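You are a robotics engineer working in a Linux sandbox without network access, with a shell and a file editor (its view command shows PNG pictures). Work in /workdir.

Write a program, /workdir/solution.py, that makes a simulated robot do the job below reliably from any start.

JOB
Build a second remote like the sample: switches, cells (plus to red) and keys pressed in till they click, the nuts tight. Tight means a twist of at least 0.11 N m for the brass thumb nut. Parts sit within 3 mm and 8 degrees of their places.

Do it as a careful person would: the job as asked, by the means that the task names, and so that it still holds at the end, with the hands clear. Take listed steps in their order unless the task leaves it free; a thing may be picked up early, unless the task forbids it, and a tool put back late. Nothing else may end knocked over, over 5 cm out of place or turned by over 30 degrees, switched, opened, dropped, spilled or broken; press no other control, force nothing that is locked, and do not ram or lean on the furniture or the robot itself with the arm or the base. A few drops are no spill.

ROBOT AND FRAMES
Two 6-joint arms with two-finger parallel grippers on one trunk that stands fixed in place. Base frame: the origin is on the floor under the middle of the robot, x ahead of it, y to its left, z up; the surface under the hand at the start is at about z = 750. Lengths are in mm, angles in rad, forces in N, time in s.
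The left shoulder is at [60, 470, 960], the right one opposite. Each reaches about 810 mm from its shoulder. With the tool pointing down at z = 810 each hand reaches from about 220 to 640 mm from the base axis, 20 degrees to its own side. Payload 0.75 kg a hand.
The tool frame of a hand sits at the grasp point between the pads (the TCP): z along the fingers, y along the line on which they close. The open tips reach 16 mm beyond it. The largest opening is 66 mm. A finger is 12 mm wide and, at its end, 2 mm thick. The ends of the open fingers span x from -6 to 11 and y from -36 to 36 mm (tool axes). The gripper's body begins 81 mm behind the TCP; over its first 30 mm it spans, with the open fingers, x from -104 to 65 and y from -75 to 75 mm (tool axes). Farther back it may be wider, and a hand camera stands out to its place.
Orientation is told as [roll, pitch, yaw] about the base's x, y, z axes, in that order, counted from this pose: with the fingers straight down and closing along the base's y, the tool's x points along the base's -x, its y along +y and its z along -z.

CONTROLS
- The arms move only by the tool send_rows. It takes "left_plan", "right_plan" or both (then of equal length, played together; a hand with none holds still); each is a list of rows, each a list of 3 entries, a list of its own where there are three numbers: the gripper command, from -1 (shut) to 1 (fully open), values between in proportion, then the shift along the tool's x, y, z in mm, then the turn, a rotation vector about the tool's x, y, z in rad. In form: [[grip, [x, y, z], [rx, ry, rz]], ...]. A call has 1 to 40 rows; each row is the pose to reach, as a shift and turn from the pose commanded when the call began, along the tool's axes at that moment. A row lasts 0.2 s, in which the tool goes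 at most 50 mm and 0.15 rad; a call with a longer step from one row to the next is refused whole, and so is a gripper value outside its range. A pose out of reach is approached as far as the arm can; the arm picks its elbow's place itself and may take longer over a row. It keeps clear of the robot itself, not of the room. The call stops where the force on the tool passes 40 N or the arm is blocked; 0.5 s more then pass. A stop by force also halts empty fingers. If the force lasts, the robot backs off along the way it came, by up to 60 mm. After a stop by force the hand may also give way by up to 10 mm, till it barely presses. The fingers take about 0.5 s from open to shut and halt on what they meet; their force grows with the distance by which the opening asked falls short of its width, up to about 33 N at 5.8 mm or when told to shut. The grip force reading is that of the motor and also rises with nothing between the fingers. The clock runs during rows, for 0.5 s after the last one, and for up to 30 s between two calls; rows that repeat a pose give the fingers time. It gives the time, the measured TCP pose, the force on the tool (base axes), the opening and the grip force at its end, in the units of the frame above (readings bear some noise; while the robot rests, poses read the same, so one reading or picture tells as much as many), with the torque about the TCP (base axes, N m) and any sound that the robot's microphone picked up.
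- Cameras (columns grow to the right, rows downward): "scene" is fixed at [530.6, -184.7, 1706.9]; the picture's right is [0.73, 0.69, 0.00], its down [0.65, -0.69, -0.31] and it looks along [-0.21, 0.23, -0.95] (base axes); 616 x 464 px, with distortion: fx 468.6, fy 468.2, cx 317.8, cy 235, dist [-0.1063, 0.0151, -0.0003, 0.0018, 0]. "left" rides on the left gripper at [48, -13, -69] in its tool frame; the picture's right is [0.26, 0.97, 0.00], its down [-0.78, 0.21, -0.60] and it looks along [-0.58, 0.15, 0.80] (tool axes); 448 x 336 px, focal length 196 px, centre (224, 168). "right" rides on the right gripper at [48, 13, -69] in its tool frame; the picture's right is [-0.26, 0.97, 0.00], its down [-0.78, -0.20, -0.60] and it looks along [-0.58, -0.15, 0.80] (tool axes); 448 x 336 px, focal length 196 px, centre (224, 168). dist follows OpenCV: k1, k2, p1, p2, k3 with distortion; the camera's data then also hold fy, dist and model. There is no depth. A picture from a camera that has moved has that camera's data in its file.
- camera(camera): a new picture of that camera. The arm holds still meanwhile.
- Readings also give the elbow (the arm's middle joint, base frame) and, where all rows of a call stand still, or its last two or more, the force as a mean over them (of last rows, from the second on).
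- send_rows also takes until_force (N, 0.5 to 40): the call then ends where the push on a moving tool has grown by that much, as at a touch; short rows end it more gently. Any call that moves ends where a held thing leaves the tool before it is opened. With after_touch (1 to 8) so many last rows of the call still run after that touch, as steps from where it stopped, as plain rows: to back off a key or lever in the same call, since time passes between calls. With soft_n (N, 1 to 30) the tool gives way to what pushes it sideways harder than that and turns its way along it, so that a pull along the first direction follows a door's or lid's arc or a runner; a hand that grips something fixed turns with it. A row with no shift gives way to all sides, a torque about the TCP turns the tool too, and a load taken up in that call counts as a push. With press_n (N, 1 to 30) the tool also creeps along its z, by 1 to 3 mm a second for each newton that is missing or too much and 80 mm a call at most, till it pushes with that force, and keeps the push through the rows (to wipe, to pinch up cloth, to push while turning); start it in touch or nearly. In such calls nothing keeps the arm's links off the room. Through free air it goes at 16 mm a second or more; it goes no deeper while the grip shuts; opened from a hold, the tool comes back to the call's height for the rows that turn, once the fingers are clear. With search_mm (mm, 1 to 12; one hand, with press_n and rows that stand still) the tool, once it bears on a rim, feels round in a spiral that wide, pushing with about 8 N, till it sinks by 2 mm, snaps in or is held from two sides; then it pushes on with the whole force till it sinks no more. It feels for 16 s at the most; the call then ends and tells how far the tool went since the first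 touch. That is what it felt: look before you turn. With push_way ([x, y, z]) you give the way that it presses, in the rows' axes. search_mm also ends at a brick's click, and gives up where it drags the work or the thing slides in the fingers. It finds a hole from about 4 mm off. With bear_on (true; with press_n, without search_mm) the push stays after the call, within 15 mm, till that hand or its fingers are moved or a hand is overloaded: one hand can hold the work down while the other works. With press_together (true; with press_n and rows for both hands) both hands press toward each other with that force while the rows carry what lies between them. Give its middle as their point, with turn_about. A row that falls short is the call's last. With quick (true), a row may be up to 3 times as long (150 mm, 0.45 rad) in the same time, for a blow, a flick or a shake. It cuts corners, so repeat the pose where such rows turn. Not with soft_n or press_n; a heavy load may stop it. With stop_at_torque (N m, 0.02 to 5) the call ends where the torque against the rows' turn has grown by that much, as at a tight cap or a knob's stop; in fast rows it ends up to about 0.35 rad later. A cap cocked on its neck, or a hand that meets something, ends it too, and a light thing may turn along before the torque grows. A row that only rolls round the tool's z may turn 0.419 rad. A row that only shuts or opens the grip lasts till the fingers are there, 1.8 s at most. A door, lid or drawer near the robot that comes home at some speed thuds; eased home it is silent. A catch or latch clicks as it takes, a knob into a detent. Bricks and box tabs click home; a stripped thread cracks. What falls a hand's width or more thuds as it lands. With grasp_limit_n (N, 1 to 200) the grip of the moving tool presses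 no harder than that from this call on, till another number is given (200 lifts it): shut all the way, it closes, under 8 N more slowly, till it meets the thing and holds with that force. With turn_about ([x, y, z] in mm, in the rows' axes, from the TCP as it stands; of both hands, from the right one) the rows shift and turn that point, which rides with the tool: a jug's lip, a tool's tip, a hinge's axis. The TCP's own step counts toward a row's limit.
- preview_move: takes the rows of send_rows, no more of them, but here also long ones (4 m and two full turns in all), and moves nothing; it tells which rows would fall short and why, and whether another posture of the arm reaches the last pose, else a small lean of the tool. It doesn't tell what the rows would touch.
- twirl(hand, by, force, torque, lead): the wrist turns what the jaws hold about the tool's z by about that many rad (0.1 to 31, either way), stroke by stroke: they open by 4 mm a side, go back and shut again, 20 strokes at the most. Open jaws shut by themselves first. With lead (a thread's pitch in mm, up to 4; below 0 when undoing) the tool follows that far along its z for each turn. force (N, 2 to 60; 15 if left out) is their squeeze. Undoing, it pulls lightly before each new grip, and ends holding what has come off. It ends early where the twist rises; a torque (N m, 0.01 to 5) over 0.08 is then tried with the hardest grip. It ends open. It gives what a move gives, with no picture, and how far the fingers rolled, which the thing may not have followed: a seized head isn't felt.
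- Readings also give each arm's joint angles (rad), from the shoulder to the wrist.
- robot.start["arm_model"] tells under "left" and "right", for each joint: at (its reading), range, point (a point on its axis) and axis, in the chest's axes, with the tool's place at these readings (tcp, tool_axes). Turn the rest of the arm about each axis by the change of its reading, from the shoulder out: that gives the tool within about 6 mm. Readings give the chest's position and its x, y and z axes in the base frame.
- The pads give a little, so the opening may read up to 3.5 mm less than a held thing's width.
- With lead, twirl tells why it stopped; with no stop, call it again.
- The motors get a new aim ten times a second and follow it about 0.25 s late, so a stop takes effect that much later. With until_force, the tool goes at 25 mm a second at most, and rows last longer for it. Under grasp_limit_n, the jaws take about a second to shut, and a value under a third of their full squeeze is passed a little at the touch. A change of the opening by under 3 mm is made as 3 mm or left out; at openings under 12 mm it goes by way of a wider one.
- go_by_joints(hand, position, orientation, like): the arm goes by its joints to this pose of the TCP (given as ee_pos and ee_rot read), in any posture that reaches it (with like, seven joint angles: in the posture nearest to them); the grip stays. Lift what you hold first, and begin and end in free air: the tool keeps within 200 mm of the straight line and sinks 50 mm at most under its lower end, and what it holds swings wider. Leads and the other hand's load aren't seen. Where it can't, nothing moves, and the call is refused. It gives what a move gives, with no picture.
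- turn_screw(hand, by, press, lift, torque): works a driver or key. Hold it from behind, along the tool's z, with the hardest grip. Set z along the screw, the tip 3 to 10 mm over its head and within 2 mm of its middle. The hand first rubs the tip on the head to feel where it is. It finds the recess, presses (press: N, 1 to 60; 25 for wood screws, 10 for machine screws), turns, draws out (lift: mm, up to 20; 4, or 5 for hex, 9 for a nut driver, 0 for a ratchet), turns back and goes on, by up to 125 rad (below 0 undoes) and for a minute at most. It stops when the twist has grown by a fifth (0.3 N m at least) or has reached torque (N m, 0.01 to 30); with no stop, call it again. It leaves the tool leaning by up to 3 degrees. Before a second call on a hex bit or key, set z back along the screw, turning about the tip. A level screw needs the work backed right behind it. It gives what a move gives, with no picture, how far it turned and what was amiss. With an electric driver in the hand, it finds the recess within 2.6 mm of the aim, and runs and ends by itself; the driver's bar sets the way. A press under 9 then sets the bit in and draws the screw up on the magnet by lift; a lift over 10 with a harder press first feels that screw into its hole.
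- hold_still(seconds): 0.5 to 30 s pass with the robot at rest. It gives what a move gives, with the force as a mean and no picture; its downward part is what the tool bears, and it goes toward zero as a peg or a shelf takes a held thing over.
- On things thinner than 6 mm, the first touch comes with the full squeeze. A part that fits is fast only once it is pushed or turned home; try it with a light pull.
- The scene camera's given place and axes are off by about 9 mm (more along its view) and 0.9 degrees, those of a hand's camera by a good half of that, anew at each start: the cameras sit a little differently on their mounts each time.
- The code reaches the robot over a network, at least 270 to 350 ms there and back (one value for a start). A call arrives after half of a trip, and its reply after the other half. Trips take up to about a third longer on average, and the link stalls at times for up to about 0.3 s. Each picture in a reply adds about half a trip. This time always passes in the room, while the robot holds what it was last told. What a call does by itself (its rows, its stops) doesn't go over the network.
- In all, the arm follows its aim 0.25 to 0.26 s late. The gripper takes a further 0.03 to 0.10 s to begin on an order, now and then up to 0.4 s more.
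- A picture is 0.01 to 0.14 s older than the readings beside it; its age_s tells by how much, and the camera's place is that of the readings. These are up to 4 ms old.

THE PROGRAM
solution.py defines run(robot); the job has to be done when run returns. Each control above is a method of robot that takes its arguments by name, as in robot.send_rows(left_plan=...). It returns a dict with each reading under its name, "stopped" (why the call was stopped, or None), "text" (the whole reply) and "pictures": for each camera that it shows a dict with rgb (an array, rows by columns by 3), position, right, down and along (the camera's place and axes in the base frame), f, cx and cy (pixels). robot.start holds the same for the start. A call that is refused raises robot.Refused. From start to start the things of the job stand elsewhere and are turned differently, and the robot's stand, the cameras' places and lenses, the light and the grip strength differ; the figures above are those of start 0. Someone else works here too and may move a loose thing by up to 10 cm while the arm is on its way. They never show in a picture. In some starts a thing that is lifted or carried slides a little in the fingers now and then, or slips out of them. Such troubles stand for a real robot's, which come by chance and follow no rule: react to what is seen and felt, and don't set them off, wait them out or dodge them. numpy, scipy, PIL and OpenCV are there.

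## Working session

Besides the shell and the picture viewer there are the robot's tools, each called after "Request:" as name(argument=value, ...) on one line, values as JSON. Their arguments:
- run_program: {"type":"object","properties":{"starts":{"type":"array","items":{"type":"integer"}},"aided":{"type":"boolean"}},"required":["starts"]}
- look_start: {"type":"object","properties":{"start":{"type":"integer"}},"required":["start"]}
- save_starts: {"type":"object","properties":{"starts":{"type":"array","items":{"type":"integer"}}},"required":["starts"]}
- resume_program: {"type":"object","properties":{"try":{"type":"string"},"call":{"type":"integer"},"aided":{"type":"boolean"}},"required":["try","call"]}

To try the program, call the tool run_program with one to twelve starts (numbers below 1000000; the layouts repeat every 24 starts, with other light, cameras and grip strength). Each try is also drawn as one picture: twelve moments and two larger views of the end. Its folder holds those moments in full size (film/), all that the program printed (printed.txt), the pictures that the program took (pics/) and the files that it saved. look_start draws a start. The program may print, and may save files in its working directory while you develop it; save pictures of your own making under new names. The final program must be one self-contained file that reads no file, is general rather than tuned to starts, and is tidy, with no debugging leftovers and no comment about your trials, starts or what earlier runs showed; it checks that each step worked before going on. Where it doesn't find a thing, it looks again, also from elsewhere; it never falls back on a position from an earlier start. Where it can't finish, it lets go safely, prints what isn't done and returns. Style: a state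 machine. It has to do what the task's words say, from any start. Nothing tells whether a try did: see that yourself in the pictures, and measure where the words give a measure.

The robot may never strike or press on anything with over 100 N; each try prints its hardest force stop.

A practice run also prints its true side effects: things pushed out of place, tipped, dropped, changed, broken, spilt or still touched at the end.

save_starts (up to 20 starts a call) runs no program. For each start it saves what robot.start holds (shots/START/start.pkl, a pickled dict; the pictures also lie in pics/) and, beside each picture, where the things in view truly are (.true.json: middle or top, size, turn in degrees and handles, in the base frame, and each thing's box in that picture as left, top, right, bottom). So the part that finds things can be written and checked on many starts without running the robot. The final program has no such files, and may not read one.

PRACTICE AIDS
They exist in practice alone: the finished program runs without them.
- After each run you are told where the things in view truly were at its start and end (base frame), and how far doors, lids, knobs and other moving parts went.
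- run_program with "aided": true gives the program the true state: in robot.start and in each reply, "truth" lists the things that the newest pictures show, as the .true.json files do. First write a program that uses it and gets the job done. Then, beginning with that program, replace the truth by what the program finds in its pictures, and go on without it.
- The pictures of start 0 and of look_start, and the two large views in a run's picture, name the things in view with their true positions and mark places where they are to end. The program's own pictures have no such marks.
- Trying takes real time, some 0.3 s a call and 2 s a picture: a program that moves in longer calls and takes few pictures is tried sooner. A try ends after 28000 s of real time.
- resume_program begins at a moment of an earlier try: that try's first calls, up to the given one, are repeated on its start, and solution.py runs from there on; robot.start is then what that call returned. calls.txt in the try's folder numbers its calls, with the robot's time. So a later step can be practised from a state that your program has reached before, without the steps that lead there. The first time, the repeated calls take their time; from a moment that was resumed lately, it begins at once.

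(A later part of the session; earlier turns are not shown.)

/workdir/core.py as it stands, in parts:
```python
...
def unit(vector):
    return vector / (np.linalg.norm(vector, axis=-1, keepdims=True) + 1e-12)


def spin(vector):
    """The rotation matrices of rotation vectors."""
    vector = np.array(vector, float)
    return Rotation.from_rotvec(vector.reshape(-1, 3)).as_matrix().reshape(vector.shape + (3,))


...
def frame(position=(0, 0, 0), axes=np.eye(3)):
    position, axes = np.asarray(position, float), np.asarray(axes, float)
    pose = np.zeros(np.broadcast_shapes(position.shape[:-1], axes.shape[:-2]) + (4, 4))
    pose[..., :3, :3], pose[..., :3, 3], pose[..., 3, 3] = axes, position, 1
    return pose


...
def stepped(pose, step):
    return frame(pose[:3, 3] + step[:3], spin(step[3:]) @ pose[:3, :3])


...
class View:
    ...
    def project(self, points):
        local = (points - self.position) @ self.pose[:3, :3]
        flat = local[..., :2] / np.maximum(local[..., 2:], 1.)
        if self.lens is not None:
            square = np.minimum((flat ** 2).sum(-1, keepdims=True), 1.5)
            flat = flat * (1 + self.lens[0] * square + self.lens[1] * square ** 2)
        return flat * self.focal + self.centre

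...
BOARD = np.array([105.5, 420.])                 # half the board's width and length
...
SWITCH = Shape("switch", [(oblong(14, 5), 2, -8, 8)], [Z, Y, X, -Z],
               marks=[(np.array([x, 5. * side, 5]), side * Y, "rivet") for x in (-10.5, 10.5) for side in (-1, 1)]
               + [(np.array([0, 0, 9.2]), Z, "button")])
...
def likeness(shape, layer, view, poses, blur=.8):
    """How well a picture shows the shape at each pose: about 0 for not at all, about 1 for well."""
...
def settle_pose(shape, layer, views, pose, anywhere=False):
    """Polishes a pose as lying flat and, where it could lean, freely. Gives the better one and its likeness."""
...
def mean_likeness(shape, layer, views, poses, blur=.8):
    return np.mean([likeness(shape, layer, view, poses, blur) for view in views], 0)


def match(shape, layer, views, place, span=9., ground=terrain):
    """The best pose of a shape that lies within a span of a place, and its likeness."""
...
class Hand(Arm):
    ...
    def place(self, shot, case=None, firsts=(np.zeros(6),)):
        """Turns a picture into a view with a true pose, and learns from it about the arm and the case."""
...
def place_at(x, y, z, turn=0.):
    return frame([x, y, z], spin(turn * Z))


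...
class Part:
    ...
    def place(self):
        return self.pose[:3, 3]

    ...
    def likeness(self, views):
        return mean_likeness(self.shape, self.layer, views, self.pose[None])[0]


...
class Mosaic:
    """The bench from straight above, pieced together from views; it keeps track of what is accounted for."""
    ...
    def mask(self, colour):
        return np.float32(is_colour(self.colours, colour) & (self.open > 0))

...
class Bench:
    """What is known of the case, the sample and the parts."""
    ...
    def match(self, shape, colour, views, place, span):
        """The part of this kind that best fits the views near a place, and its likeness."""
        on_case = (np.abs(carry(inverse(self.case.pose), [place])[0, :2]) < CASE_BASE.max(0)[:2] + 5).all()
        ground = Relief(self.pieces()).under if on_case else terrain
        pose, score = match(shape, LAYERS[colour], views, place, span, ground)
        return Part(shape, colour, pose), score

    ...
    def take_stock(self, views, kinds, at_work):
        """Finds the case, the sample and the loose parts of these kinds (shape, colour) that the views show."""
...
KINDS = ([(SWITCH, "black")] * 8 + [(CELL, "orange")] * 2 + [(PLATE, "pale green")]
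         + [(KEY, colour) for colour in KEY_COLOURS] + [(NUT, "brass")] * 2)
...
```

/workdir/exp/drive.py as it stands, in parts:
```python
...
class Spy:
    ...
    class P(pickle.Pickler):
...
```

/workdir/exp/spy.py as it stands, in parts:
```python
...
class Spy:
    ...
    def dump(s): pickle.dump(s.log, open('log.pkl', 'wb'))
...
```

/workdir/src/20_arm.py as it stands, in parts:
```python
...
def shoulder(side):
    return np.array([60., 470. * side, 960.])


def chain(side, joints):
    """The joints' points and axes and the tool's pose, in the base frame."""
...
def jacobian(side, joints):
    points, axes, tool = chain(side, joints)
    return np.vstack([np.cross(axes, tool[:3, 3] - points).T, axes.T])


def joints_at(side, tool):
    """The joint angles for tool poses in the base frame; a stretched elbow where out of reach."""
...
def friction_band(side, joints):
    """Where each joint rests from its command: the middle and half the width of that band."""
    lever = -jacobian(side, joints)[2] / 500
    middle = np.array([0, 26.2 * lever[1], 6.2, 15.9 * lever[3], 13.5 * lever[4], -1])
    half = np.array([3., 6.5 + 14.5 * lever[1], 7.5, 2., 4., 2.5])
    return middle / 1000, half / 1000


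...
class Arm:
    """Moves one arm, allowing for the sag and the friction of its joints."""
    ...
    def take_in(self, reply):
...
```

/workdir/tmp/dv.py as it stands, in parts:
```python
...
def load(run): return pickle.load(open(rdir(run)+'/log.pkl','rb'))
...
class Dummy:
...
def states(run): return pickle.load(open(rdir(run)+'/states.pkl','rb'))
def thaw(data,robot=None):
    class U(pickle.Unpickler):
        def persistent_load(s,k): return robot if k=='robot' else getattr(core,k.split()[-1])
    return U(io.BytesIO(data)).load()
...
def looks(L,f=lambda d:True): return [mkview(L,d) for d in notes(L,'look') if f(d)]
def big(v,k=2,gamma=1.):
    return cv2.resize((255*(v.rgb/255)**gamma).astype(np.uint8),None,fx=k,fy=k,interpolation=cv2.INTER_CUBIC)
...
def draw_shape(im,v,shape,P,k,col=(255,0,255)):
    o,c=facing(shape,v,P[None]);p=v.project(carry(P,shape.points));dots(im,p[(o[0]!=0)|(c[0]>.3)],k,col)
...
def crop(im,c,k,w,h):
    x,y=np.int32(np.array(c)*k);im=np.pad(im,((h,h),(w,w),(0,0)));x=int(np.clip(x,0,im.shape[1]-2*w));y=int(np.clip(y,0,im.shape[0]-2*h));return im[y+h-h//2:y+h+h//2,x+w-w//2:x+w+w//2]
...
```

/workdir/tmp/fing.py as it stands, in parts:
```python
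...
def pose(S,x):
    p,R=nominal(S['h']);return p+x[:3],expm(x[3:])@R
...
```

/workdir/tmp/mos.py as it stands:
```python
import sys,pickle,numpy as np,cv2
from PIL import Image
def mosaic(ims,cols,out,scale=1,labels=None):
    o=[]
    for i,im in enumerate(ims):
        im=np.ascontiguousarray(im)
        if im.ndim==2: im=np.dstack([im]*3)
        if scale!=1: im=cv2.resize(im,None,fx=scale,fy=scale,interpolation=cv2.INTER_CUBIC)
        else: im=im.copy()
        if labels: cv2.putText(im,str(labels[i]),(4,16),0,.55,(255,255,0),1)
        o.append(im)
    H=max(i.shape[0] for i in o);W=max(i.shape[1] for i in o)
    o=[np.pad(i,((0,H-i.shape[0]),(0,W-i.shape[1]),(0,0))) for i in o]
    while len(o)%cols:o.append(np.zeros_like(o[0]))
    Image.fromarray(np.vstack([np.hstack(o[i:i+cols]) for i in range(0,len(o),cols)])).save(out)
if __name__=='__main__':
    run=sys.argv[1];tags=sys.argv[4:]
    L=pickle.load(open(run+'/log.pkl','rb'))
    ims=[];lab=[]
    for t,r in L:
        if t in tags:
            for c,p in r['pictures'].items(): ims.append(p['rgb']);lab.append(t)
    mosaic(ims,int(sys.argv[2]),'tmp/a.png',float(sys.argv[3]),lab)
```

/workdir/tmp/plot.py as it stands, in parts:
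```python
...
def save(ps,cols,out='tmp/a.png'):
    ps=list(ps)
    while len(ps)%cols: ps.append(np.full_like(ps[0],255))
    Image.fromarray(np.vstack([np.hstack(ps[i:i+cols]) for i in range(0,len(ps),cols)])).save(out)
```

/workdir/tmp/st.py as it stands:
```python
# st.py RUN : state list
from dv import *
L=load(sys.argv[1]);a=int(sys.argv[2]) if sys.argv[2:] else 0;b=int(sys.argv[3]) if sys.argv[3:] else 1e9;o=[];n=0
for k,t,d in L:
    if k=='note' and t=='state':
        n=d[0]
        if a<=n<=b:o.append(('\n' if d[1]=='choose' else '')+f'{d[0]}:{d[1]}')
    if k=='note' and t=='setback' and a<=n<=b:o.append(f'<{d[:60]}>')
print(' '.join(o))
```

View /workdir/tmp/a.png

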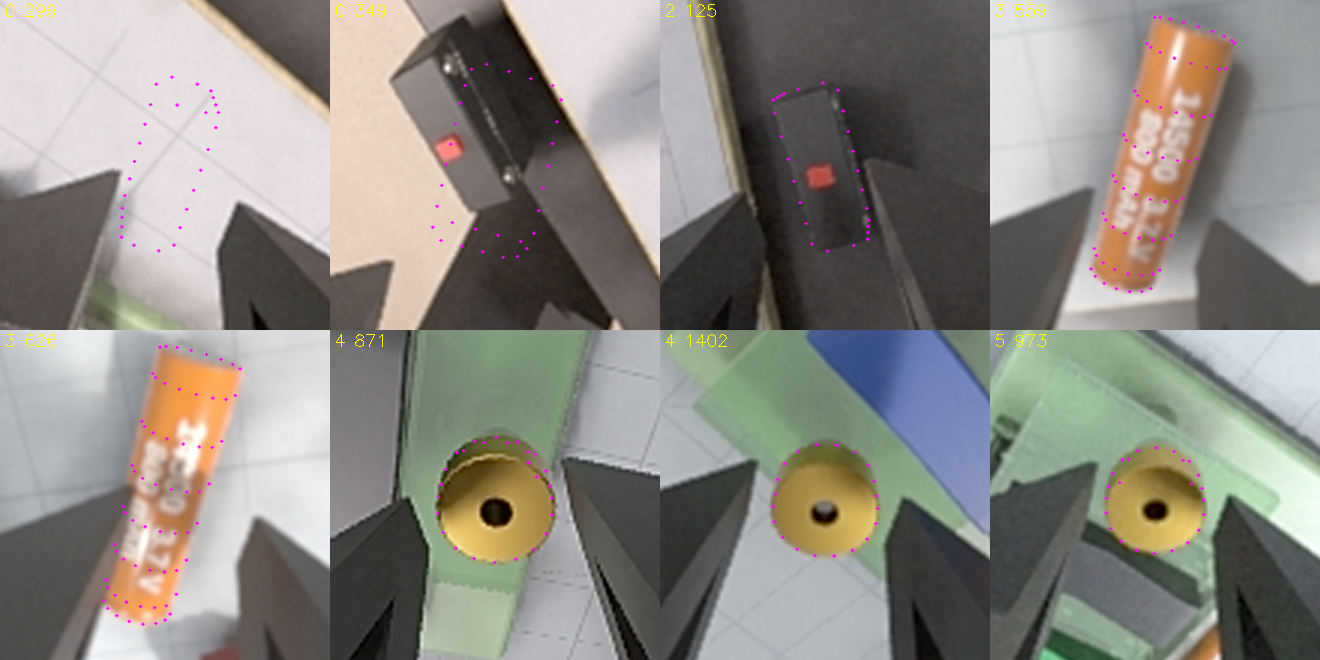

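```bash
cd /workdir && cat > tmp/f1.py <<'E'
from dv import *
from scipy.optimize import least_squares
out={}
for run in sorted(glob.glob('runs/'+sys.argv[1]+'*')):
    run=run[5:];L=load(run);calls=[e for e in L[1:] if e[0]=='send_rows']
    for name,side in(('left',1),('right',-1)):
        h=Arm(Dummy(L),name);C0=h.command;R=np.eye(4);D=[];bad=0
        for k,kw,r in calls:
            if name+'_plan' not in kw: continue
            rows=kw[name+'_plan'];P=R@np.array([frame(x[1],spin(x[2])) for x in rows]);q0=h.joints;h.take_in(r)
            if 'out of reach' in r['text'] or r['stopped']: bad=len(D);break
            D.append((np.concatenate([R[None],P]),q0,h.joints,h.force,r['t']));R=P[-1]
        out[run,name]=(side,C0,D);print(run,name,len(D),bad,sum(name+'_plan' in c[1] for c in calls))
pickle.dump(out,open('tmp/f1.pkl','wb'))
E
python3 tmp/f1.py 022
```

```text
022_start0 left 567 0 567
022_start0 right 76 0 76
022_start1 left 64 0 64
022_start1 right 71 0 71
022_start12 left 140 0 140
022_start12 right 95 0 95
022_start2 left 415 0 415
022_start2 right 121 0 121
022_start3 left 640 0 640
022_start3 right 67 0 67
022_start4 left 733 0 733
022_start4 right 524 0 524
022_start5 left 1044 0 1044
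022_start5 right 201 0 201
022_start7 left 537 0 537
022_start7 right 63 0 63
```

```bash
cd /workdir && cat > tmp/f2.py <<'E'
from dv import *
from scipy.optimize import least_squares
out=pickle.load(open('tmp/f1.pkl','rb'));ALL=[]
for (run,name),(side,C0,D) in out.items():
    F=[d for d in D if len(d[0])>=5 and np.allclose(d[0][-2],d[0][-4]) and not np.allclose(d[0][-1],d[0][-2]) and abs(d[3][2])<4]
    Pl=np.array([d[0][-2] for d in F]);Pr=np.array([d[0][-1] for d in F]);q=np.array([d[2] for d in F]);q0=np.array([d[1] for d in F])
    B=np.array([friction_band(side,x) for x in q]);mid,half=B[:,0],B[:,1]
    lead=(joints_at(side,C0@Pl)-joints_at(side,C0@Pr))/half
    def res(x):
        c=joints_at(side,stepped(C0,x[:6]*[1,1,1,.001,.001,.001])@Pr);return (q-c-mid)*1000-lead*x[6:12]
    s=least_squares(lambda x:res(x).ravel(),np.zeros(12),loss='soft_l1',f_scale=2);r=res(s.x)
    small=(np.abs(q-q0).max(1)<.03)
    print(run[9:],name[0],len(F),'C0',s.x[:6].round(1),'over',s.x[6:].round(1),'sd',r.std(0).round(1),'small',small.sum(),(r*lead)[small].mean(0).round(1) if small.any() else '')
    C=stepped(C0,s.x[:6]*[1,1,1,.001,.001,.001])
    for d,l,rr,m,hh in zip(F,lead,r,mid,half): ALL.append(dict(run=run,name=name,side=side,lead=l,res=rr,over=s.x[6:],mid=m,half=hh,q=d[2],q0=d[1],cmd=joints_at(side,C@d[0])))
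pickle.dump(ALL,open('tmp/f2.pkl','wb'))
E
python3 tmp/f2.py
```

```text
0 l 383 C0 [ 0.2 -0.6 -2.9  4.6  2.4 -0.3] over [0.4 0.4 0.8 0.2 0.6 0.5] sd [1.6 2.9 3.4 2.6 3.1 3.7] small 116 [-0.4 -0.5 -0.5 -0.4 -0.4 -0.5]
0 r 53 C0 [ 0.2 -0.  -2.4 -5.4  5.1  1.3] over [ 0.5  1.7  0.3 -0.5  0.5 -0.2] sd [1.5 3.3 4.2 2.6 3.6 3.2] small 5 [-0.   0.7 -1.1  0.8 -1.   1.5]
1 l 42 C0 [ 0.  -0.1 -3.3  5.1  6.2 -0.8] over [ 0.2 -0.4  0.4  0.2  0.6  0.6] sd [1.7 3.4 4.2 2.3 3.1 3.1] small 0 
1 r 54 C0 [ 0.4  0.1 -2.9 -5.8  3.5  0.5] over [ 0.8  1.   1.1 -0.8  2.1 -0.1] sd [1.2 3.1 3.4 1.9 2.6 2.4] small 0 
12 l 126 C0 [ 0.4 -0.7 -3.5  8.   3.7 -0.1] over [ 0.8 -1.   1.5 -0.6  1.1 -0.3] sd [2.4 5.6 7.7 2.7 4.6 3.7] small 0 
12 r 86 C0 [ 0.6  0.9 -2.5 -4.6  3.  -0.9] over [ 0.8 -0.4  0.1 -0.2  0.1 -0.1] sd [2.3 7.1 9.7 3.9 5.7 4.6] small 1 [ 1.8 -6.3  9.4  2.8  2.3  3.4]
2 l 298 C0 [ 0.5 -0.2 -4.2  6.3  4.5 -0.2] over [ 0.3 -0.7  0.1 -0.1 -0.1 -0.7] sd [1.7 3.6 5.2 3.2 3.9 4.1] small 108 [-0.3 -0.3 -0.6  0.   0.1 -0.1]
2 r 94 C0 [ 0.8  0.5 -2.  -5.6  6.8 -0.4] over [ 0.4 -0.2 -0.7  0.3  0.4 -0.9] sd [2.6 5.1 8.4 2.6 5.2 4.3] small 27 [-0.5 -0.4 -1.9 -0.  -1.4 -0.9]
3 l 462 C0 [-0.4  1.  -3.1 -0.2  7.1 -0.1] over [-0.1  1.1  0.5  0.1 -0.2 -0.5] sd [1.8 4.4 6.7 2.8 4.4 3.4] small 199 [-0.1 -1.  -0.9 -0.  -0.4  0.1]
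3 r 42 C0 [-0.   0.1 -3.  -6.8  3.4  2.4] over [ 0.5  1.3  0.1 -0.  -0.1 -0.2] sd [1.4 3.8 6.5 2.9 4.5 3.8] small 12 [-0.2 -1.1 -0.6 -0.8 -1.9 -1. ]
4 l 357 C0 [-0.4 -0.1 -4.1  6.4  5.  -0.4] over [ 0.2 -0.3  0.7 -0.1  0.2  0.5] sd [1.3 3.3 5.5 2.2 4.3 3.6] small 163 [-0.1 -0.1 -1.2 -0.1 -0.4 -0.3]
4 r 202 C0 [-0.2 -0.2 -3.  -4.8  4.8  0.6] over [ 0.5  0.4  0.3  0.4  0.2 -0.3] sd [1.7 4.6 9.2 3.  5.6 4.5] small 89 [-0.3 -0.1 -1.5 -0.1 -0.6 -0.6]
5 l 416 C0 [ 0.1 -0.7 -2.6  7.5  4.1  0.6] over [ 0.  -0.7  0.3 -0.3  0.  -0.4] sd [1.7 4.9 5.3 2.6 3.4 6.3] small 161 [-0.2 -0.2  0.3 -0.3 -0.4  0.1]
5 r 146 C0 [-0.   0.1 -3.1 -6.6  4.1 -0.6] over [-0.1 -0.3  0.1 -0.1  1.  -0.1] sd [1.7 3.5 5.  2.1 4.  3.1] small 42 [-0.1 -0.4 -0.5 -0.  -0.7  0.3]
7 l 189 C0 [ 0.  -1.5 -3.5  5.8  4.1 11.9] over [ 0.   0.8 -0.3 -0.2  0.2 -0.9] sd [2.4 6.1 8.9 3.2 5.  8.1] small 40 [ 0.  -0.6 -0.5 -0.1 -1.1  1.2]
7 r 55 C0 [ 0.   0.8 -3.1 -7.2  3.9  1.5] over [0.  0.2 1.  0.1 1.  0.1] sd [1.3 3.6 3.1 2.5 2.9 2.8] small 1 [ 1.2 -4.1  1.3  1.6  2.   3.3]
```

```bash
cd /workdir && cat > tmp/f3.py <<'E'
from dv import *
A=pickle.load(open('tmp/f2.pkl','rb'));X_=[]
for a in A:
    J=jacobian(a['side'],a['q']);e=J@(a['res']+a['lead']*a['over'])/1000;T=chain(a['side'],a['q'])[2];T0=chain(a['side'],a['q0'])[2]
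    rad=unit((T[:3,3]-shoulder(a['side']))*[1,1,0]);a['e']=np.r_[e[:3]@rad,e[:3]@np.cross(Z,rad),e[2]];a['reach']=np.linalg.norm((T[:3,3]-shoulder(a['side']))[:2]);a['d']=np.linalg.norm(T[:3,3]-T0[:3,3]);a['n']=len(a['cmd'])-4
    X_.append(np.r_[a['e'],a['reach'],a['d'],a['n'],a['lead'][1],a['lead'][2],T[2,3],a['q'][2]])
X_=np.array(X_)
for lo,hi in((200,380),(380,450),(450,520),(520,570),(570,700)):
    for nm,m in (('1row',X_[:,5]==1),('2-5',(X_[:,5]>1)&(X_[:,5]<6)),('long',X_[:,5]>=6)):
        m=m&(X_[:,3]>lo)&(X_[:,3]<hi)&(X_[:,8]<860)
        x=X_[m];print(lo,nm,m.sum(),'mean',x[:,:3].mean(0),'sd',x[:,:3].std(0),'z|l1 +/-',x[x[:,6]>.9,2].mean().round(2),x[x[:,6]<-.9,2].mean().round(2),'rad|l2',x[x[:,7]>.9,0].mean().round(2),x[x[:,7]<-.9,0].mean().round(2))
E
python3 tmp/f3.py 2>/dev/null
```

```text
200 1row 55 mean [ 0.59 -0.01  0.17] sd [1.14 0.53 0.78] z|l1 +/- 0.53 -0.38 rad|l2 0.69 0.43
200 2-5 190 mean [ 0.32  0.02 -0.16] sd [0.95 0.64 1.05] z|l1 +/- 0.04 -0.45 rad|l2 0.03 0.83
200 long 174 mean [ 0.33  0.   -0.08] sd [0.96 0.77 1.15] z|l1 +/- -0.01 -0.23 rad|l2 0.3 0.53
380 1row 82 mean [-0.01 -0.12  0.32] sd [1.06 0.61 1.11] z|l1 +/- 0.63 -0.65 rad|l2 -0.14 0.07
380 2-5 229 mean [ 0.09 -0.08 -0.13] sd [1.15 0.71 1.39] z|l1 +/- -0.05 -0.23 rad|l2 -0.23 0.45
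380 long 175 mean [ 0.04 -0.07 -0.11] sd [1.07 0.86 1.2 ] z|l1 +/- -0.03 -0.39 rad|l2 -0.09 0.38
450 1row 283 mean [ 0.13 -0.02  0.19] sd [0.87 0.55 0.93] z|l1 +/- 0.17 -0.05 rad|l2 0.24 0.01
450 2-5 380 mean [0.3  0.03 0.08] sd [0.96 0.69 1.38] z|l1 +/- -0.03 0.15 rad|l2 0.04 0.54
450 long 246 mean [-0.09 -0.03 -0.11] sd [1.02 0.85 1.55] z|l1 +/- -0.16 0.13 rad|l2 -0.28 0.28
520 1row 113 mean [-0.13 -0.12  0.2 ] sd [0.87 0.64 1.46] z|l1 +/- 0.45 -0.16 rad|l2 -0.1 -0.17
520 2-5 138 mean [ 0.04 -0.17  0.28] sd [0.91 0.61 1.51] z|l1 +/- 0.22 0.35 rad|l2 -0.15 0.17
520 long 89 mean [-0.15 -0.14  0.15] sd [0.9  0.97 1.6 ] z|l1 +/- -0.02 1.68 rad|l2 -0.27 0.06
570 1row 149 mean [ 0.02 -0.04  0.49] sd [0.95 0.79 2.18] z|l1 +/- 0.9 0.29 rad|l2 -0.02 0.04
570 2-5 136 mean [-0.04 -0.18  0.53] sd [1.17 1.   2.73] z|l1 +/- 0.14 1.1 rad|l2 -0.25 0.02
570 long 84 mean [-0.1  -0.02  0.19] sd [1.22 1.23 2.14] z|l1 +/- -0.08 1.82 rad|l2 -0.31 0.15
```

```bash
cd /workdir && python3 tmp/st.py 022_start0 290 440; cat > tmp/h22.py <<'E'
from dv import *
# h22.py RUN a b : inspect/take views with the pose used by the following take
run=sys.argv[1];a,b=int(sys.argv[2]),int(sys.argv[3]);L=load(run);S=states(run);ims=[];lab=[]
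for i,(n,st,data) in enumerate(S[:-1]):
    if st=='take' and a<=n<=b:
        j=thaw(data);P=j.part.pose;V=looks(L,lambda d:S[i-1][0]<d['n']<=S[i+1][0]);print(n,P[:3,3],P[2,:3],[round(float(j.part.likeness([v])),2) for v in V])
        for v in V:
            im=big(v,3,.6);draw_shape(im,v,j.part.shape,P,3);ims.append(crop(im,v.project(P[:3,3]),3,300,300));lab.append(f"{v.d['n']} {v.d['tag']}")
mosaic(ims,4,'tmp/a.png',labels=lab)
E
python3 tmp/h22.py 022_start0 340 400
```

```text
295:inspect 299:take <take: the switch is no longer under the fingers> 302:recover 304:survey 
317:choose 317:inspect 321:take 330:bring 332:aim 338:insert 340:press 342:release 345:record 
345:choose 345:inspect 349:take <take: the fingers missed the part> 355:recover 357:survey 
367:choose 367:inspect 371:take 377:put_down 384:inspect 388:take 394:put_down 401:inspect 405:take 414:bring 416:aim 423:insert 425:press 426:release 429:record 
429:choose 429:inspect 433:take 440:put_down
349 [-117.43  101.78    6.28] [-0.86 -0.44  0.26] [0.6, 0.76, 0.28]
371 [-23.57 168.82   5.01] [ 0.  1. -0.] [1.48, 1.32, 1.37]
388 [-59.18 141.04   4.98] [0. 1. 0.] [1.34, 1.39, 1.58]
```

View /workdir/tmp/a.png

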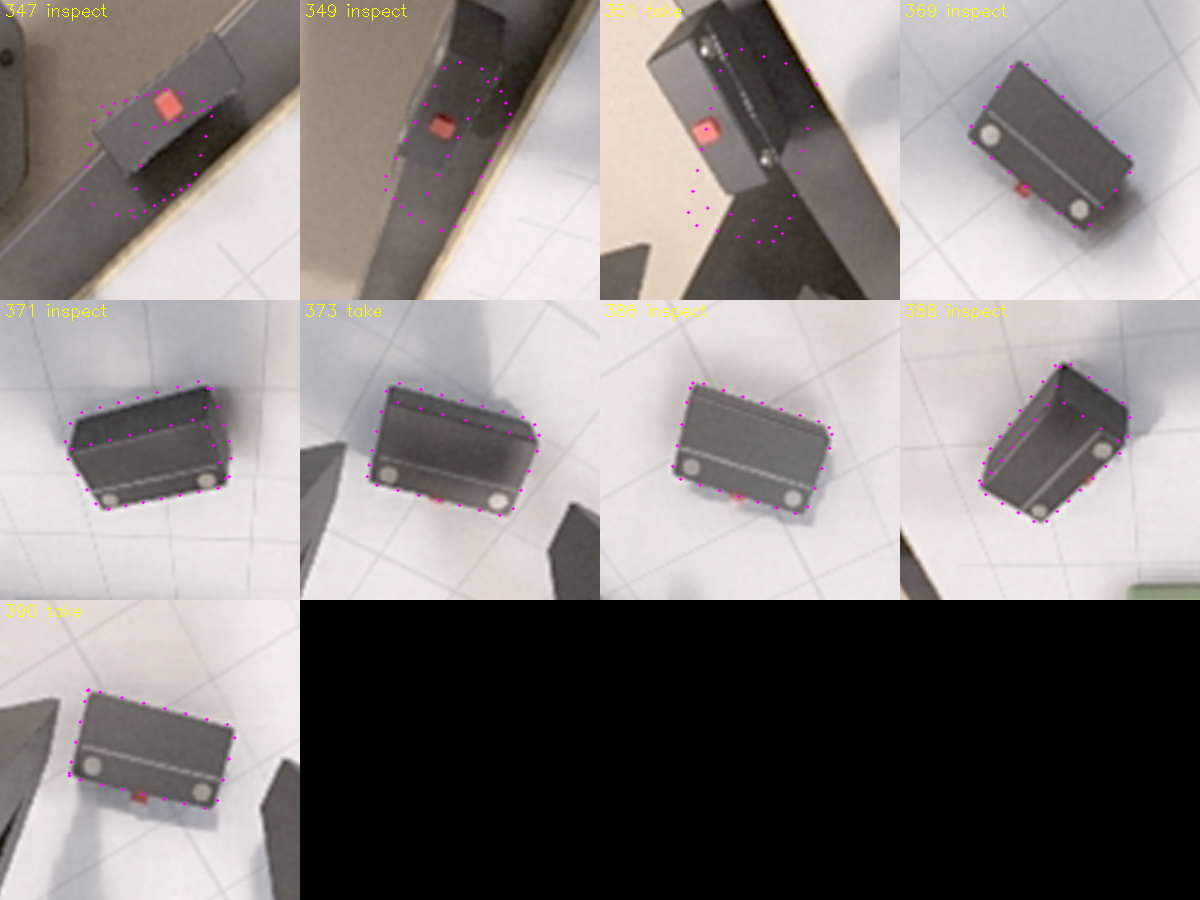

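```bash
cd /workdir && cat > tmp/h23.py <<'E'
from dv import *
R={}
for run in sorted(sum([glob.glob('runs/'+a+'*') for a in sys.argv[1:]],[])):
    run=run[5:];L=load(run);S=states(run)
    for i,(n,st,data) in enumerate(S[:-1]):
        if st=='take':
            j=thaw(data);k=thaw(S[i+1][2]);p=j.part;V=looks(L,lambda d:S[i-1][0]<d['n']<=S[i+1][0]);Vi=[v for v in V if v.d['tag']=='inspect'];Vt=[v for v in V if v.d['tag']=='take']
            if not Vi or not Vt: continue
            P=k.origin if S[i+1][1]!='recover' else k.part.pose
            off='table' if (np.abs(p.place[:2])>BOARD-3).any() else 'board'
            R.setdefault((p.shape.name,p.colour,off),[]).append((p.likeness(Vi),mean_likeness(p.shape,p.layer,Vt[:1],P[None])[0],S[i+1][1]=='recover',f'{run[9:]}/{n}'))
for k,v in sorted(R.items()):
    v.sort();print(k,len(v),'lowest:',' '.join(f"{a:.2f}/{b:.2f}{'!' if c else ''}({d})" for a,b,c,d in v[:9 if k[2]=='table' else 4]),'| median',np.median([x[:2] for x in v],0),'low take',np.sort([x[1] for x in v])[:4])
E
python3 tmp/h23.py 022
```

```text
('cell', 'orange', 'board') 30 lowest: 0.88/0.64(2/472) 0.89/0.95(3/588) 0.89/0.59(2/574) 0.93/0.77(4/498) | median [1.06 0.91] low take [0.59 0.64 0.75 0.76]
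('key', 'black', 'board') 5 lowest: 0.69/0.79(3/762) 0.80/0.89(5/668) 0.82/0.90(3/842) 0.91/0.83(4/720) | median [0.82 0.85] low take [0.79 0.83 0.85 0.89]
('key', 'blue', 'board') 4 lowest: 1.10/1.08(4/797) 1.12/1.01(4/780) 1.14/1.11(5/744) 1.15/1.03(5/764) | median [1.13 1.05] low take [1.01 1.03 1.08 1.11]
('key', 'green', 'board') 3 lowest: 0.97/1.10(4/744) 1.04/1.12(5/700) 1.11/0.86(5/720) | median [1.04 1.1 ] low take [0.86 1.1  1.12]
('key', 'red', 'board') 3 lowest: 1.02/1.04(4/692) 1.03/0.78(4/672) 1.06/1.05(5/857) | median [1.03 1.04] low take [0.78 1.04 1.05]
('key', 'red', 'table') 1 lowest: 1.00/0.98(4/651) | median [1.   0.98] low take [0.98]
('nut', 'brass', 'board') 6 lowest: 1.26/1.39(5/1220) 1.41/1.37(4/836) 1.43/1.37(4/1175) 1.43/1.43(4/1158) | median [1.43 1.38] low take [1.37 1.37 1.37 1.39]
('nut', 'brass', 'table') 1 lowest: 1.11/1.34(5/882) | median [1.11 1.34] low take [1.34]
('plate', 'pale green', 'board') 13 lowest: 0.91/0.89!(1/99) 0.92/0.95(0/785) 0.93/0.90!(1/126) 0.93/0.89!(1/201) | median [0.94 0.9 ] low take [0.82 0.89 0.89 0.9 ]
('switch', 'black', 'board') 87 lowest: 0.57/0.71(3/149) 0.59/0.19(5/426) 1.00/0.80(2/238) 1.04/1.18(5/173) | median [1.39 1.23] low take [-0.02  0.19  0.71  0.8 ]
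('switch', 'black', 'table') 10 lowest: 0.68/0.27!(0/349) 0.71/0.79(3/128) 0.78/0.80(4/231) 0.79/1.37(0/172) 0.81/0.68(0/495) 0.89/1.07(2/351) 0.90/0.45!(2/125) 0.90/0.48(2/445) 0.98/1.10(3/427) | median [0.85 0.8 ] low take [0.27 0.45 0.48 0.68]
```

```bash
cd /workdir && cat > tmp/h24.py <<'E'
from dv import *
# h24.py RUN/N ... : inspect/take views with the pose used by that take
ims=[];lab=[]
for a in sys.argv[2:]:
  run,m=a.split('/');run=sys.argv[1]+'_start'+run;L=load(run);S=states(run)
  for i,(n,st,data) in enumerate(S[:-1]):
    if st=='take' and n==int(m):
        j=thaw(data);P=j.part.pose;V=looks(L,lambda d:S[i-1][0]<d['n']<=S[i+1][0]);print(a,P[:3,3],P[2,:3],[round(float(j.part.likeness([v])),2) for v in V],[s[1] for s in S[i-3:i+6]])
        for v in V[:2]+V[-1:]:
            im=big(v,2.5,.55);draw_shape(im,v,j.part.shape,P,2.5);ims.append(crop(im,v.project(P[:3,3]),2.5,230,230));lab.append(f"{a} {v.d['tag']}")
mosaic(ims,6,'tmp/a.png',labels=lab)
E
python3 tmp/h24.py 022 3/149 5/426 3/128 4/231 0/172 0/495 2/445 2/125
```

```text
3/149 [ -84.32 -121.83    5.  ] [0. 1. 0.] [0.51, 0.54, 0.65, 0.37] ['take', 'put_down', 'inspect', 'take', 'put_down', 'inspect', 'take', 'put_down', 'inspect']
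5/426 [ 10.5  140.19   8.  ] [-0. -0. -1.] [0.58, 0.6, 0.2] ['take', 'put_down', 'inspect', 'take', 'put_down', 'inspect', 'take', 'put_down', 'inspect']
3/128 [134.25 -22.73  -4.  ] [-0.  1. -0.] [0.74, 0.69, 0.78] ['record', 'choose', 'inspect', 'take', 'put_down', 'inspect', 'take', 'put_down', 'inspect']
4/231 [122.26  64.69  -2.67] [ 0.01 -1.    0.07] [0.86, 0.7, 0.8] ['record', 'choose', 'inspect', 'take', 'put_down', 'inspect', 'take', 'bring', 'aim']
0/172 [-119.73  -82.04   -4.01] [ 0.  1. -0.] [0.92, 0.66, 1.3] ['record', 'choose', 'inspect', 'take', 'put_down', 'inspect', 'take', 'put_down', 'inspect']
0/495 [-115.45  106.33   -0.57] [-0.26 -0.78  0.57] [0.91, 0.72, 0.61] ['record', 'choose', 'inspect', 'take', 'put_down', 'inspect', 'take', 'put_down', 'inspect']
2/445 [122.22 -66.88  -1.  ] [-0.  0.  1.] [1.31, 0.5, 0.47] ['record', 'choose', 'inspect', 'take', 'bring', 'aim', 'insert', 'press', 'release']
2/125 [122.17 -67.05  -1.  ] [-0.  0.  1.] [1.33, 0.46, 0.45] ['record', 'choose', 'inspect', 'take', 'recover', 'survey', 'choose', 'inspect', 'take']
```

View /workdir/tmp/a.png

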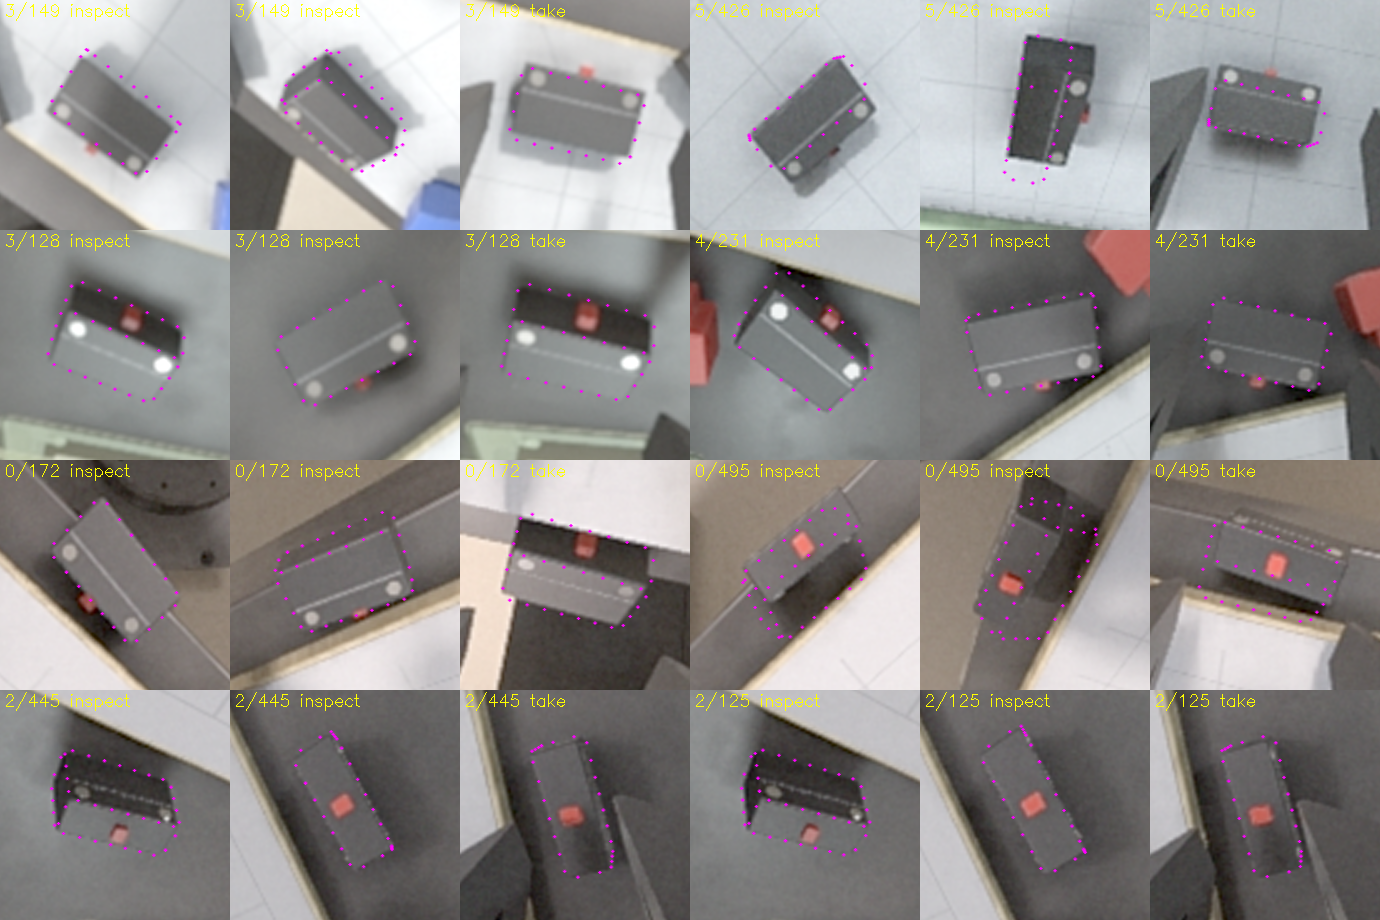

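```bash
cd /workdir && cat > tmp/h25.py <<'E'
from dv import *
for a in sys.argv[2:]:
  run,m=a.split('/');run=sys.argv[1]+'_start'+run;L=load(run);S=states(run)
  for i,(n,st,data) in enumerate(S[:-1]):
    if st=='take' and n==int(m):
        j0=thaw(S[i-1][2]);j=thaw(data);V=looks(L,lambda d:S[i-1][0]<d['n']<=S[i+1][0]);print(a,'before',j0.part.place,j0.part.pose[2,:3])
        for VV in (V[:2],V):
          for span in(6,10,16):
            t=time.time();f,sc=j.bench.match(j.part.shape,j.part.colour,VV,j0.part.place,span);print('  ',len(VV),span,f.place.round(1),f.pose[2,:3],round(sc,2),[round(float(f.likeness([v])),2) for v in V],round(time.time()-t,1))
        if run.endswith('t0'):
            P=settle_pose(SWITCH,'dark',V,place_at(-121,109,-1,np.radians(84)));print('true',P[0][:3,3],P[0][2,:3],P[1],[likeness(SWITCH,'dark',v,P[0][None]) for v in V])
E
python3 tmp/h25.py 022 3/149 5/426 0/349 0/495
```

```text
3/149 before [ -70.08 -121.43    8.  ] [-0. -0.  1.]
   2 6 [ -79.2 -121.1    5. ] [0. 1. 0.] 0.54 [0.38, 0.7, 0.35, 0.1] 0.2
   2 10 [ -86.  -121.6    5. ] [-0.  1.  0.] 1.26 [1.38, 1.14, 0.63, 1.31] 0.1
   2 16 [ -85.9 -121.5    5. ] [-0.  1.  0.] 1.27 [1.4, 1.14, 0.63, 1.31] 0.2
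   4 6 [ -85.2 -121.8    5. ] [-0. -1.  0.] 1.06 [1.37, 0.99, 0.53, 1.34] 0.2
   4 10 [ -85.6 -121.7    5. ] [-0.  1.  0.] 1.12 [1.42, 1.09, 0.6, 1.38] 0.3
   4 16 [ -85.6 -121.6    5. ] [-0.  1.  0.] 1.12 [1.41, 1.1, 0.61, 1.36] 0.3
5/426 before [ -0.24 139.92   8.  ] [0. 0. 1.]
   2 6 [ 10.5 140.2   8. ] [-0. -0. -1.] 0.59 [0.58, 0.6, 0.2] 0.2
   2 10 [ 10.5 140.8   8. ] [ 0.  0. -1.] 0.56 [0.55, 0.57, 0.2] 0.1
   2 16 [ 13.1 140.2   5. ] [-0.  1.  0.] 1.5 [1.39, 1.62, 1.14] 0.2
   3 6 [ 13.1 140.3   5. ] [-0. -1.  0.] 1.4 [1.38, 1.66, 1.14] 0.2
   3 10 [  7.8 136.    5. ] [-0.  1. -0.] 0.48 [0.38, 0.53, 0.52] 0.2
   3 16 [ 13.1 140.3   5. ] [0. 1. 0.] 1.4 [1.38, 1.67, 1.14] 0.2
0/349 before [-120.91  109.5    -1.  ] [-0. -0.  1.]
   2 6 [-117.4  101.8    6.3] [-0.86 -0.44  0.26] 0.62 [0.6, 0.76, 0.28] 0.3
   2 10 [-116.1  108.7    2. ] [-0.03 -0.78  0.62] 0.77 [1.06, 0.6, 0.54] 0.3
   2 16 [-116.5  108.7    2.7] [0.03 0.74 0.67] 0.8 [0.97, 0.74, 0.53] 0.3
   3 6 [-120.6  109.1   -1. ] [0. 0. 1.] 0.84 [0.54, 0.7, 1.29] 0.4
   3 10 [-121.2  109.    -1. ] [-0. -0.  1.] 0.83 [0.5, 0.61, 1.39] 0.4
   3 16 [-121.2  109.    -1. ] [0. 0. 1.] 0.83 [0.5, 0.61, 1.39] 0.5
true [-121.25  109.03   -0.99] [-0. -0.  1.] 0.827541900997771 [array([0.49]), array([0.61]), array([1.38])]
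0/495 before [-117.14  101.87    6.  ] [-0.86 -0.44  0.26]
   2 6 [-115.4  106.3   -0.6] [-0.26 -0.78  0.57] 0.65 [0.91, 0.72, 0.61] 0.4
   2 10 [-121.   109.4   -1. ] [ 0. -0.  1.] 0.59 [0.51, 0.67, 1.01] 0.3
   2 16 [-121.   109.3   -1. ] [-0.  0.  1.] 0.59 [0.51, 0.67, 1.01] 0.3
   3 6 [-121.2  109.5   -1. ] [-0. -0.  1.] 0.74 [0.51, 0.68, 1.04] 0.4
   3 10 [-121.2  109.5   -1. ] [ 0. -0.  1.] 0.74 [0.51, 0.68, 1.03] 0.4
   3 16 [-121.2  109.5   -1. ] [ 0. -0.  1.] 0.74 [0.51, 0.68, 1.03] 0.5
true [-121.21  109.54   -1.  ] [-0. -0.  1.] 0.7398239290226524 [array([0.51]), array([0.68]), array([1.03])]
```

```bash
cd /workdir && cat > tmp/h26.py <<'E'
from dv import *
# h26.py RUN n : redo take_stock of the survey that starts at call n (or the first after n)
run=sys.argv[1];L=load(run);S=states(run)
i=next(i for i,s in enumerate(S) if s[1]=='survey' and s[0]>=int(sys.argv[2]));j=thaw(S[i][2]);V=looks(L,lambda d:S[i][0]<d['n']<=S[i+1][0] and d['tag']=='survey');print(S[i][0],len(V))
b=j.bench;m0=Bench.match
def m(s,shape,colour,views,place,span):
    r=m0(s,shape,colour,views,place,span)
    if shape.name in sys.argv[3:]: print(colour,shape.name,place.round(),len(views),'->',r[0].place.round(),r[0].pose[2,:3].round(1),round(r[1],2))
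    return r
Bench.match=m;t=time.time()
b.take_stock(V,[(s,c) for s,c,_ in j.todo] if j.todo else KINDS,None);print(time.time()-t,Counter((p.shape.name,p.colour) for p in b.parts if p.seat is None))
M=Mosaic(V,terrain);im=np.uint8(np.clip(M.colours*220,0,255)*M.seen[...,None]);g=np.repeat(np.uint8(M.mask('pale green')*255)[...,None],3,2)
from PIL import Image
Image.fromarray(cv2.resize(np.vstack([im,g]),None,fx=2,fy=2)).save('tmp/a.png')
E
python3 tmp/h26.py 022_start12 0 plate
```

```text
22 29
pale green plate [  60. -220.    0.] 6 -> [  60. -220.   11.] [-0.  0.  1.] 0.78
29.730102062225342 Counter({('switch', 'black'): 8, ('nut', 'brass'): 2, ('cell', 'orange'): 2, ('key', 'blue'): 1, ('key', 'green'): 1, ('plate', 'pale green'): 1, ('key', 'red'): 1, ('key', 'black'): 1})
```

View /workdir/tmp/a.png

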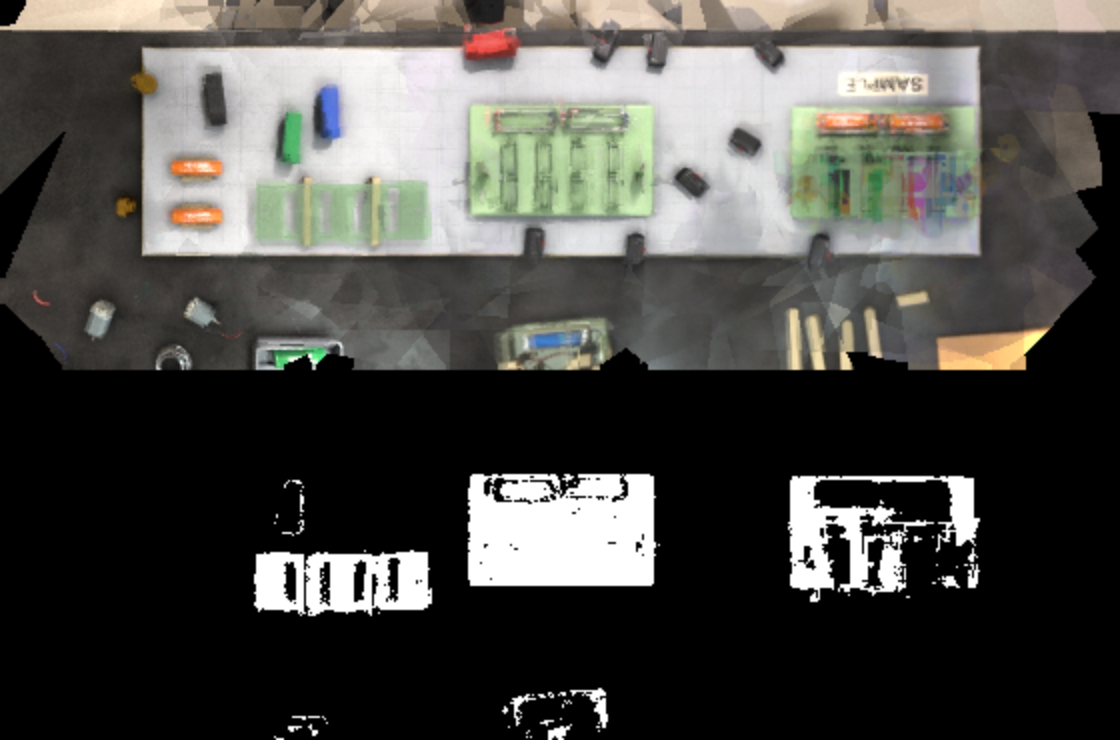

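```bash
cd /workdir && cat tmp/p3.py | head -40; python3 - <<'E'
import json,glob
for s in range(24):
    T=json.load(open(sorted(glob.glob(f'/workdir/shots/{s}/pics/*scene*.true.json'))[0]))
    if s==0: print(str(T)[:600])
    T=T if isinstance(T,list) else T['things']
    print(s,[t['centre'][:2] for t in T if 'plate' in t['name']],end='; ')
E
```

```text
from dv import *
ims=[];lab=[]
for run in ('015_start48','015_start49','015_start51','015_start68','016_start27','016_start48'):
    L=load(run);V=looks(L,lambda d:d['case'] is not None and d['marks'][1]>80 and (d['tag']=='align' or run<'016'))
    if run>'016': V=V[-1:]
    for y in POST_Y:
        c=[]
        for v in V:
            p=carry(v.d['case'],[[PLATE_X,y,STUD_TOP]])[0];w=v.position-p;px=v.project(p[None])
            if v.shows(px)[0] and (px>25).all() and (px<[420,310]).all() and np.linalg.norm(w)<200:c.append((-w[2]/np.linalg.norm(w),v))
        for _,v in sorted(c,key=lambda x:x[0])[:2]:
            C=v.d['case'];g=np.stack(np.meshgrid(np.arange(-12,12,.1),np.arange(12,-12,-.1)),-1);pts=carry(C,np.dstack([g+[PLATE_X,y],0*g[...,0]+STUD_TOP]))
            im=np.uint8(np.clip(v.sample(v.rgb,v.project(pts)),0,255)).copy();cv2.circle(im,(120,120),25,(255,0,255),1)
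            if v.d['held'] is not None and v.d['part'][0]=='plate':
                P=v.tool@v.d['held'];h=carry(P,[[77,0,2.5],[-77,0,2.5]]);h=h[np.abs(carry(inverse(C),h)[:,1]-y).argmin()]
                q=carry(inverse(C),v.ground(v.project(h[None]),STUD_TOP))[0]-[PLATE_X,y,0];cv2.circle(im,(int(120+10*q[0]),int(120-10*q[1])),37,(255,255,0),1)
            w=carry(inverse(C),[v.position])[0]-[PLATE_X,y,STUD_TOP]
            ims.append(im);lab.append(f"{run[9:]} {y:.0f} {np.int32(w)}")
mosaic(ims,6,'tmp/a.png',labels=lab)
{'time_s': 0.0, 'things': [{'name': 'clear key plate', 'centre': [434.0, -70.0, 770.0], 'size': [172.0, 56.0, 5.0], 'yaw': -90.0, 'tilt': 0, 'foot_top_z': [768.0, 773.0], 'box': [271, 263, 347, 344]}, {'name': 'key switch', 'centre': [286.0, 24.0, 764.0], 'size': [10.0, 28.0, 18.0], 'yaw': 84.0, 'tilt': 90, 'foot_top_z': [759.0, 769.0], 'box': [282, 217, 296, 231]}, {'name': 'key switch', 'centre': [255.0, 68.0, 755.0], 'size': [10.0, 28.0, 18.0], 'yaw': 164.0, 'tilt': 90, 'foot_top_z': [750.0, 760.0], 'box': [284, 195, 299, 209]}, {'name': 'key switch', 'centre': [472.0, 275.0, 764.0], 'size'
0 [[434.0, -70.0]]; 1 [[384.0, -120.0]]; 2 [[434.0, -170.0]]; 3 [[534.0, 30.0]]; 4 [[484.0, -170.0]]; 5 [[434.0, -120.0]]; 6 [[384.0, -120.0]]; 7 [[434.0, 30.0]]; 8 [[484.0, -120.0]]; 9 [[384.0, -120.0]]; 10 [[534.0, -120.0]]; 11 [[434.0, -120.0]]; 12 [[484.0, -120.0]]; 13 [[434.0, -70.0]]; 14 [[434.0, 30.0]]; 15 [[434.0, -120.0]]; 16 [[484.0, -20.0]]; 17 [[434.0, -170.0]]; 18 [[484.0, -120.0]]; 19 [[434.0, -170.0]]; 20 [[384.0, 30.0]]; 21 [[434.0, -70.0]]; 22 [[484.0, -170.0]]; 23 [[484.0, -20.0]]; 
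```

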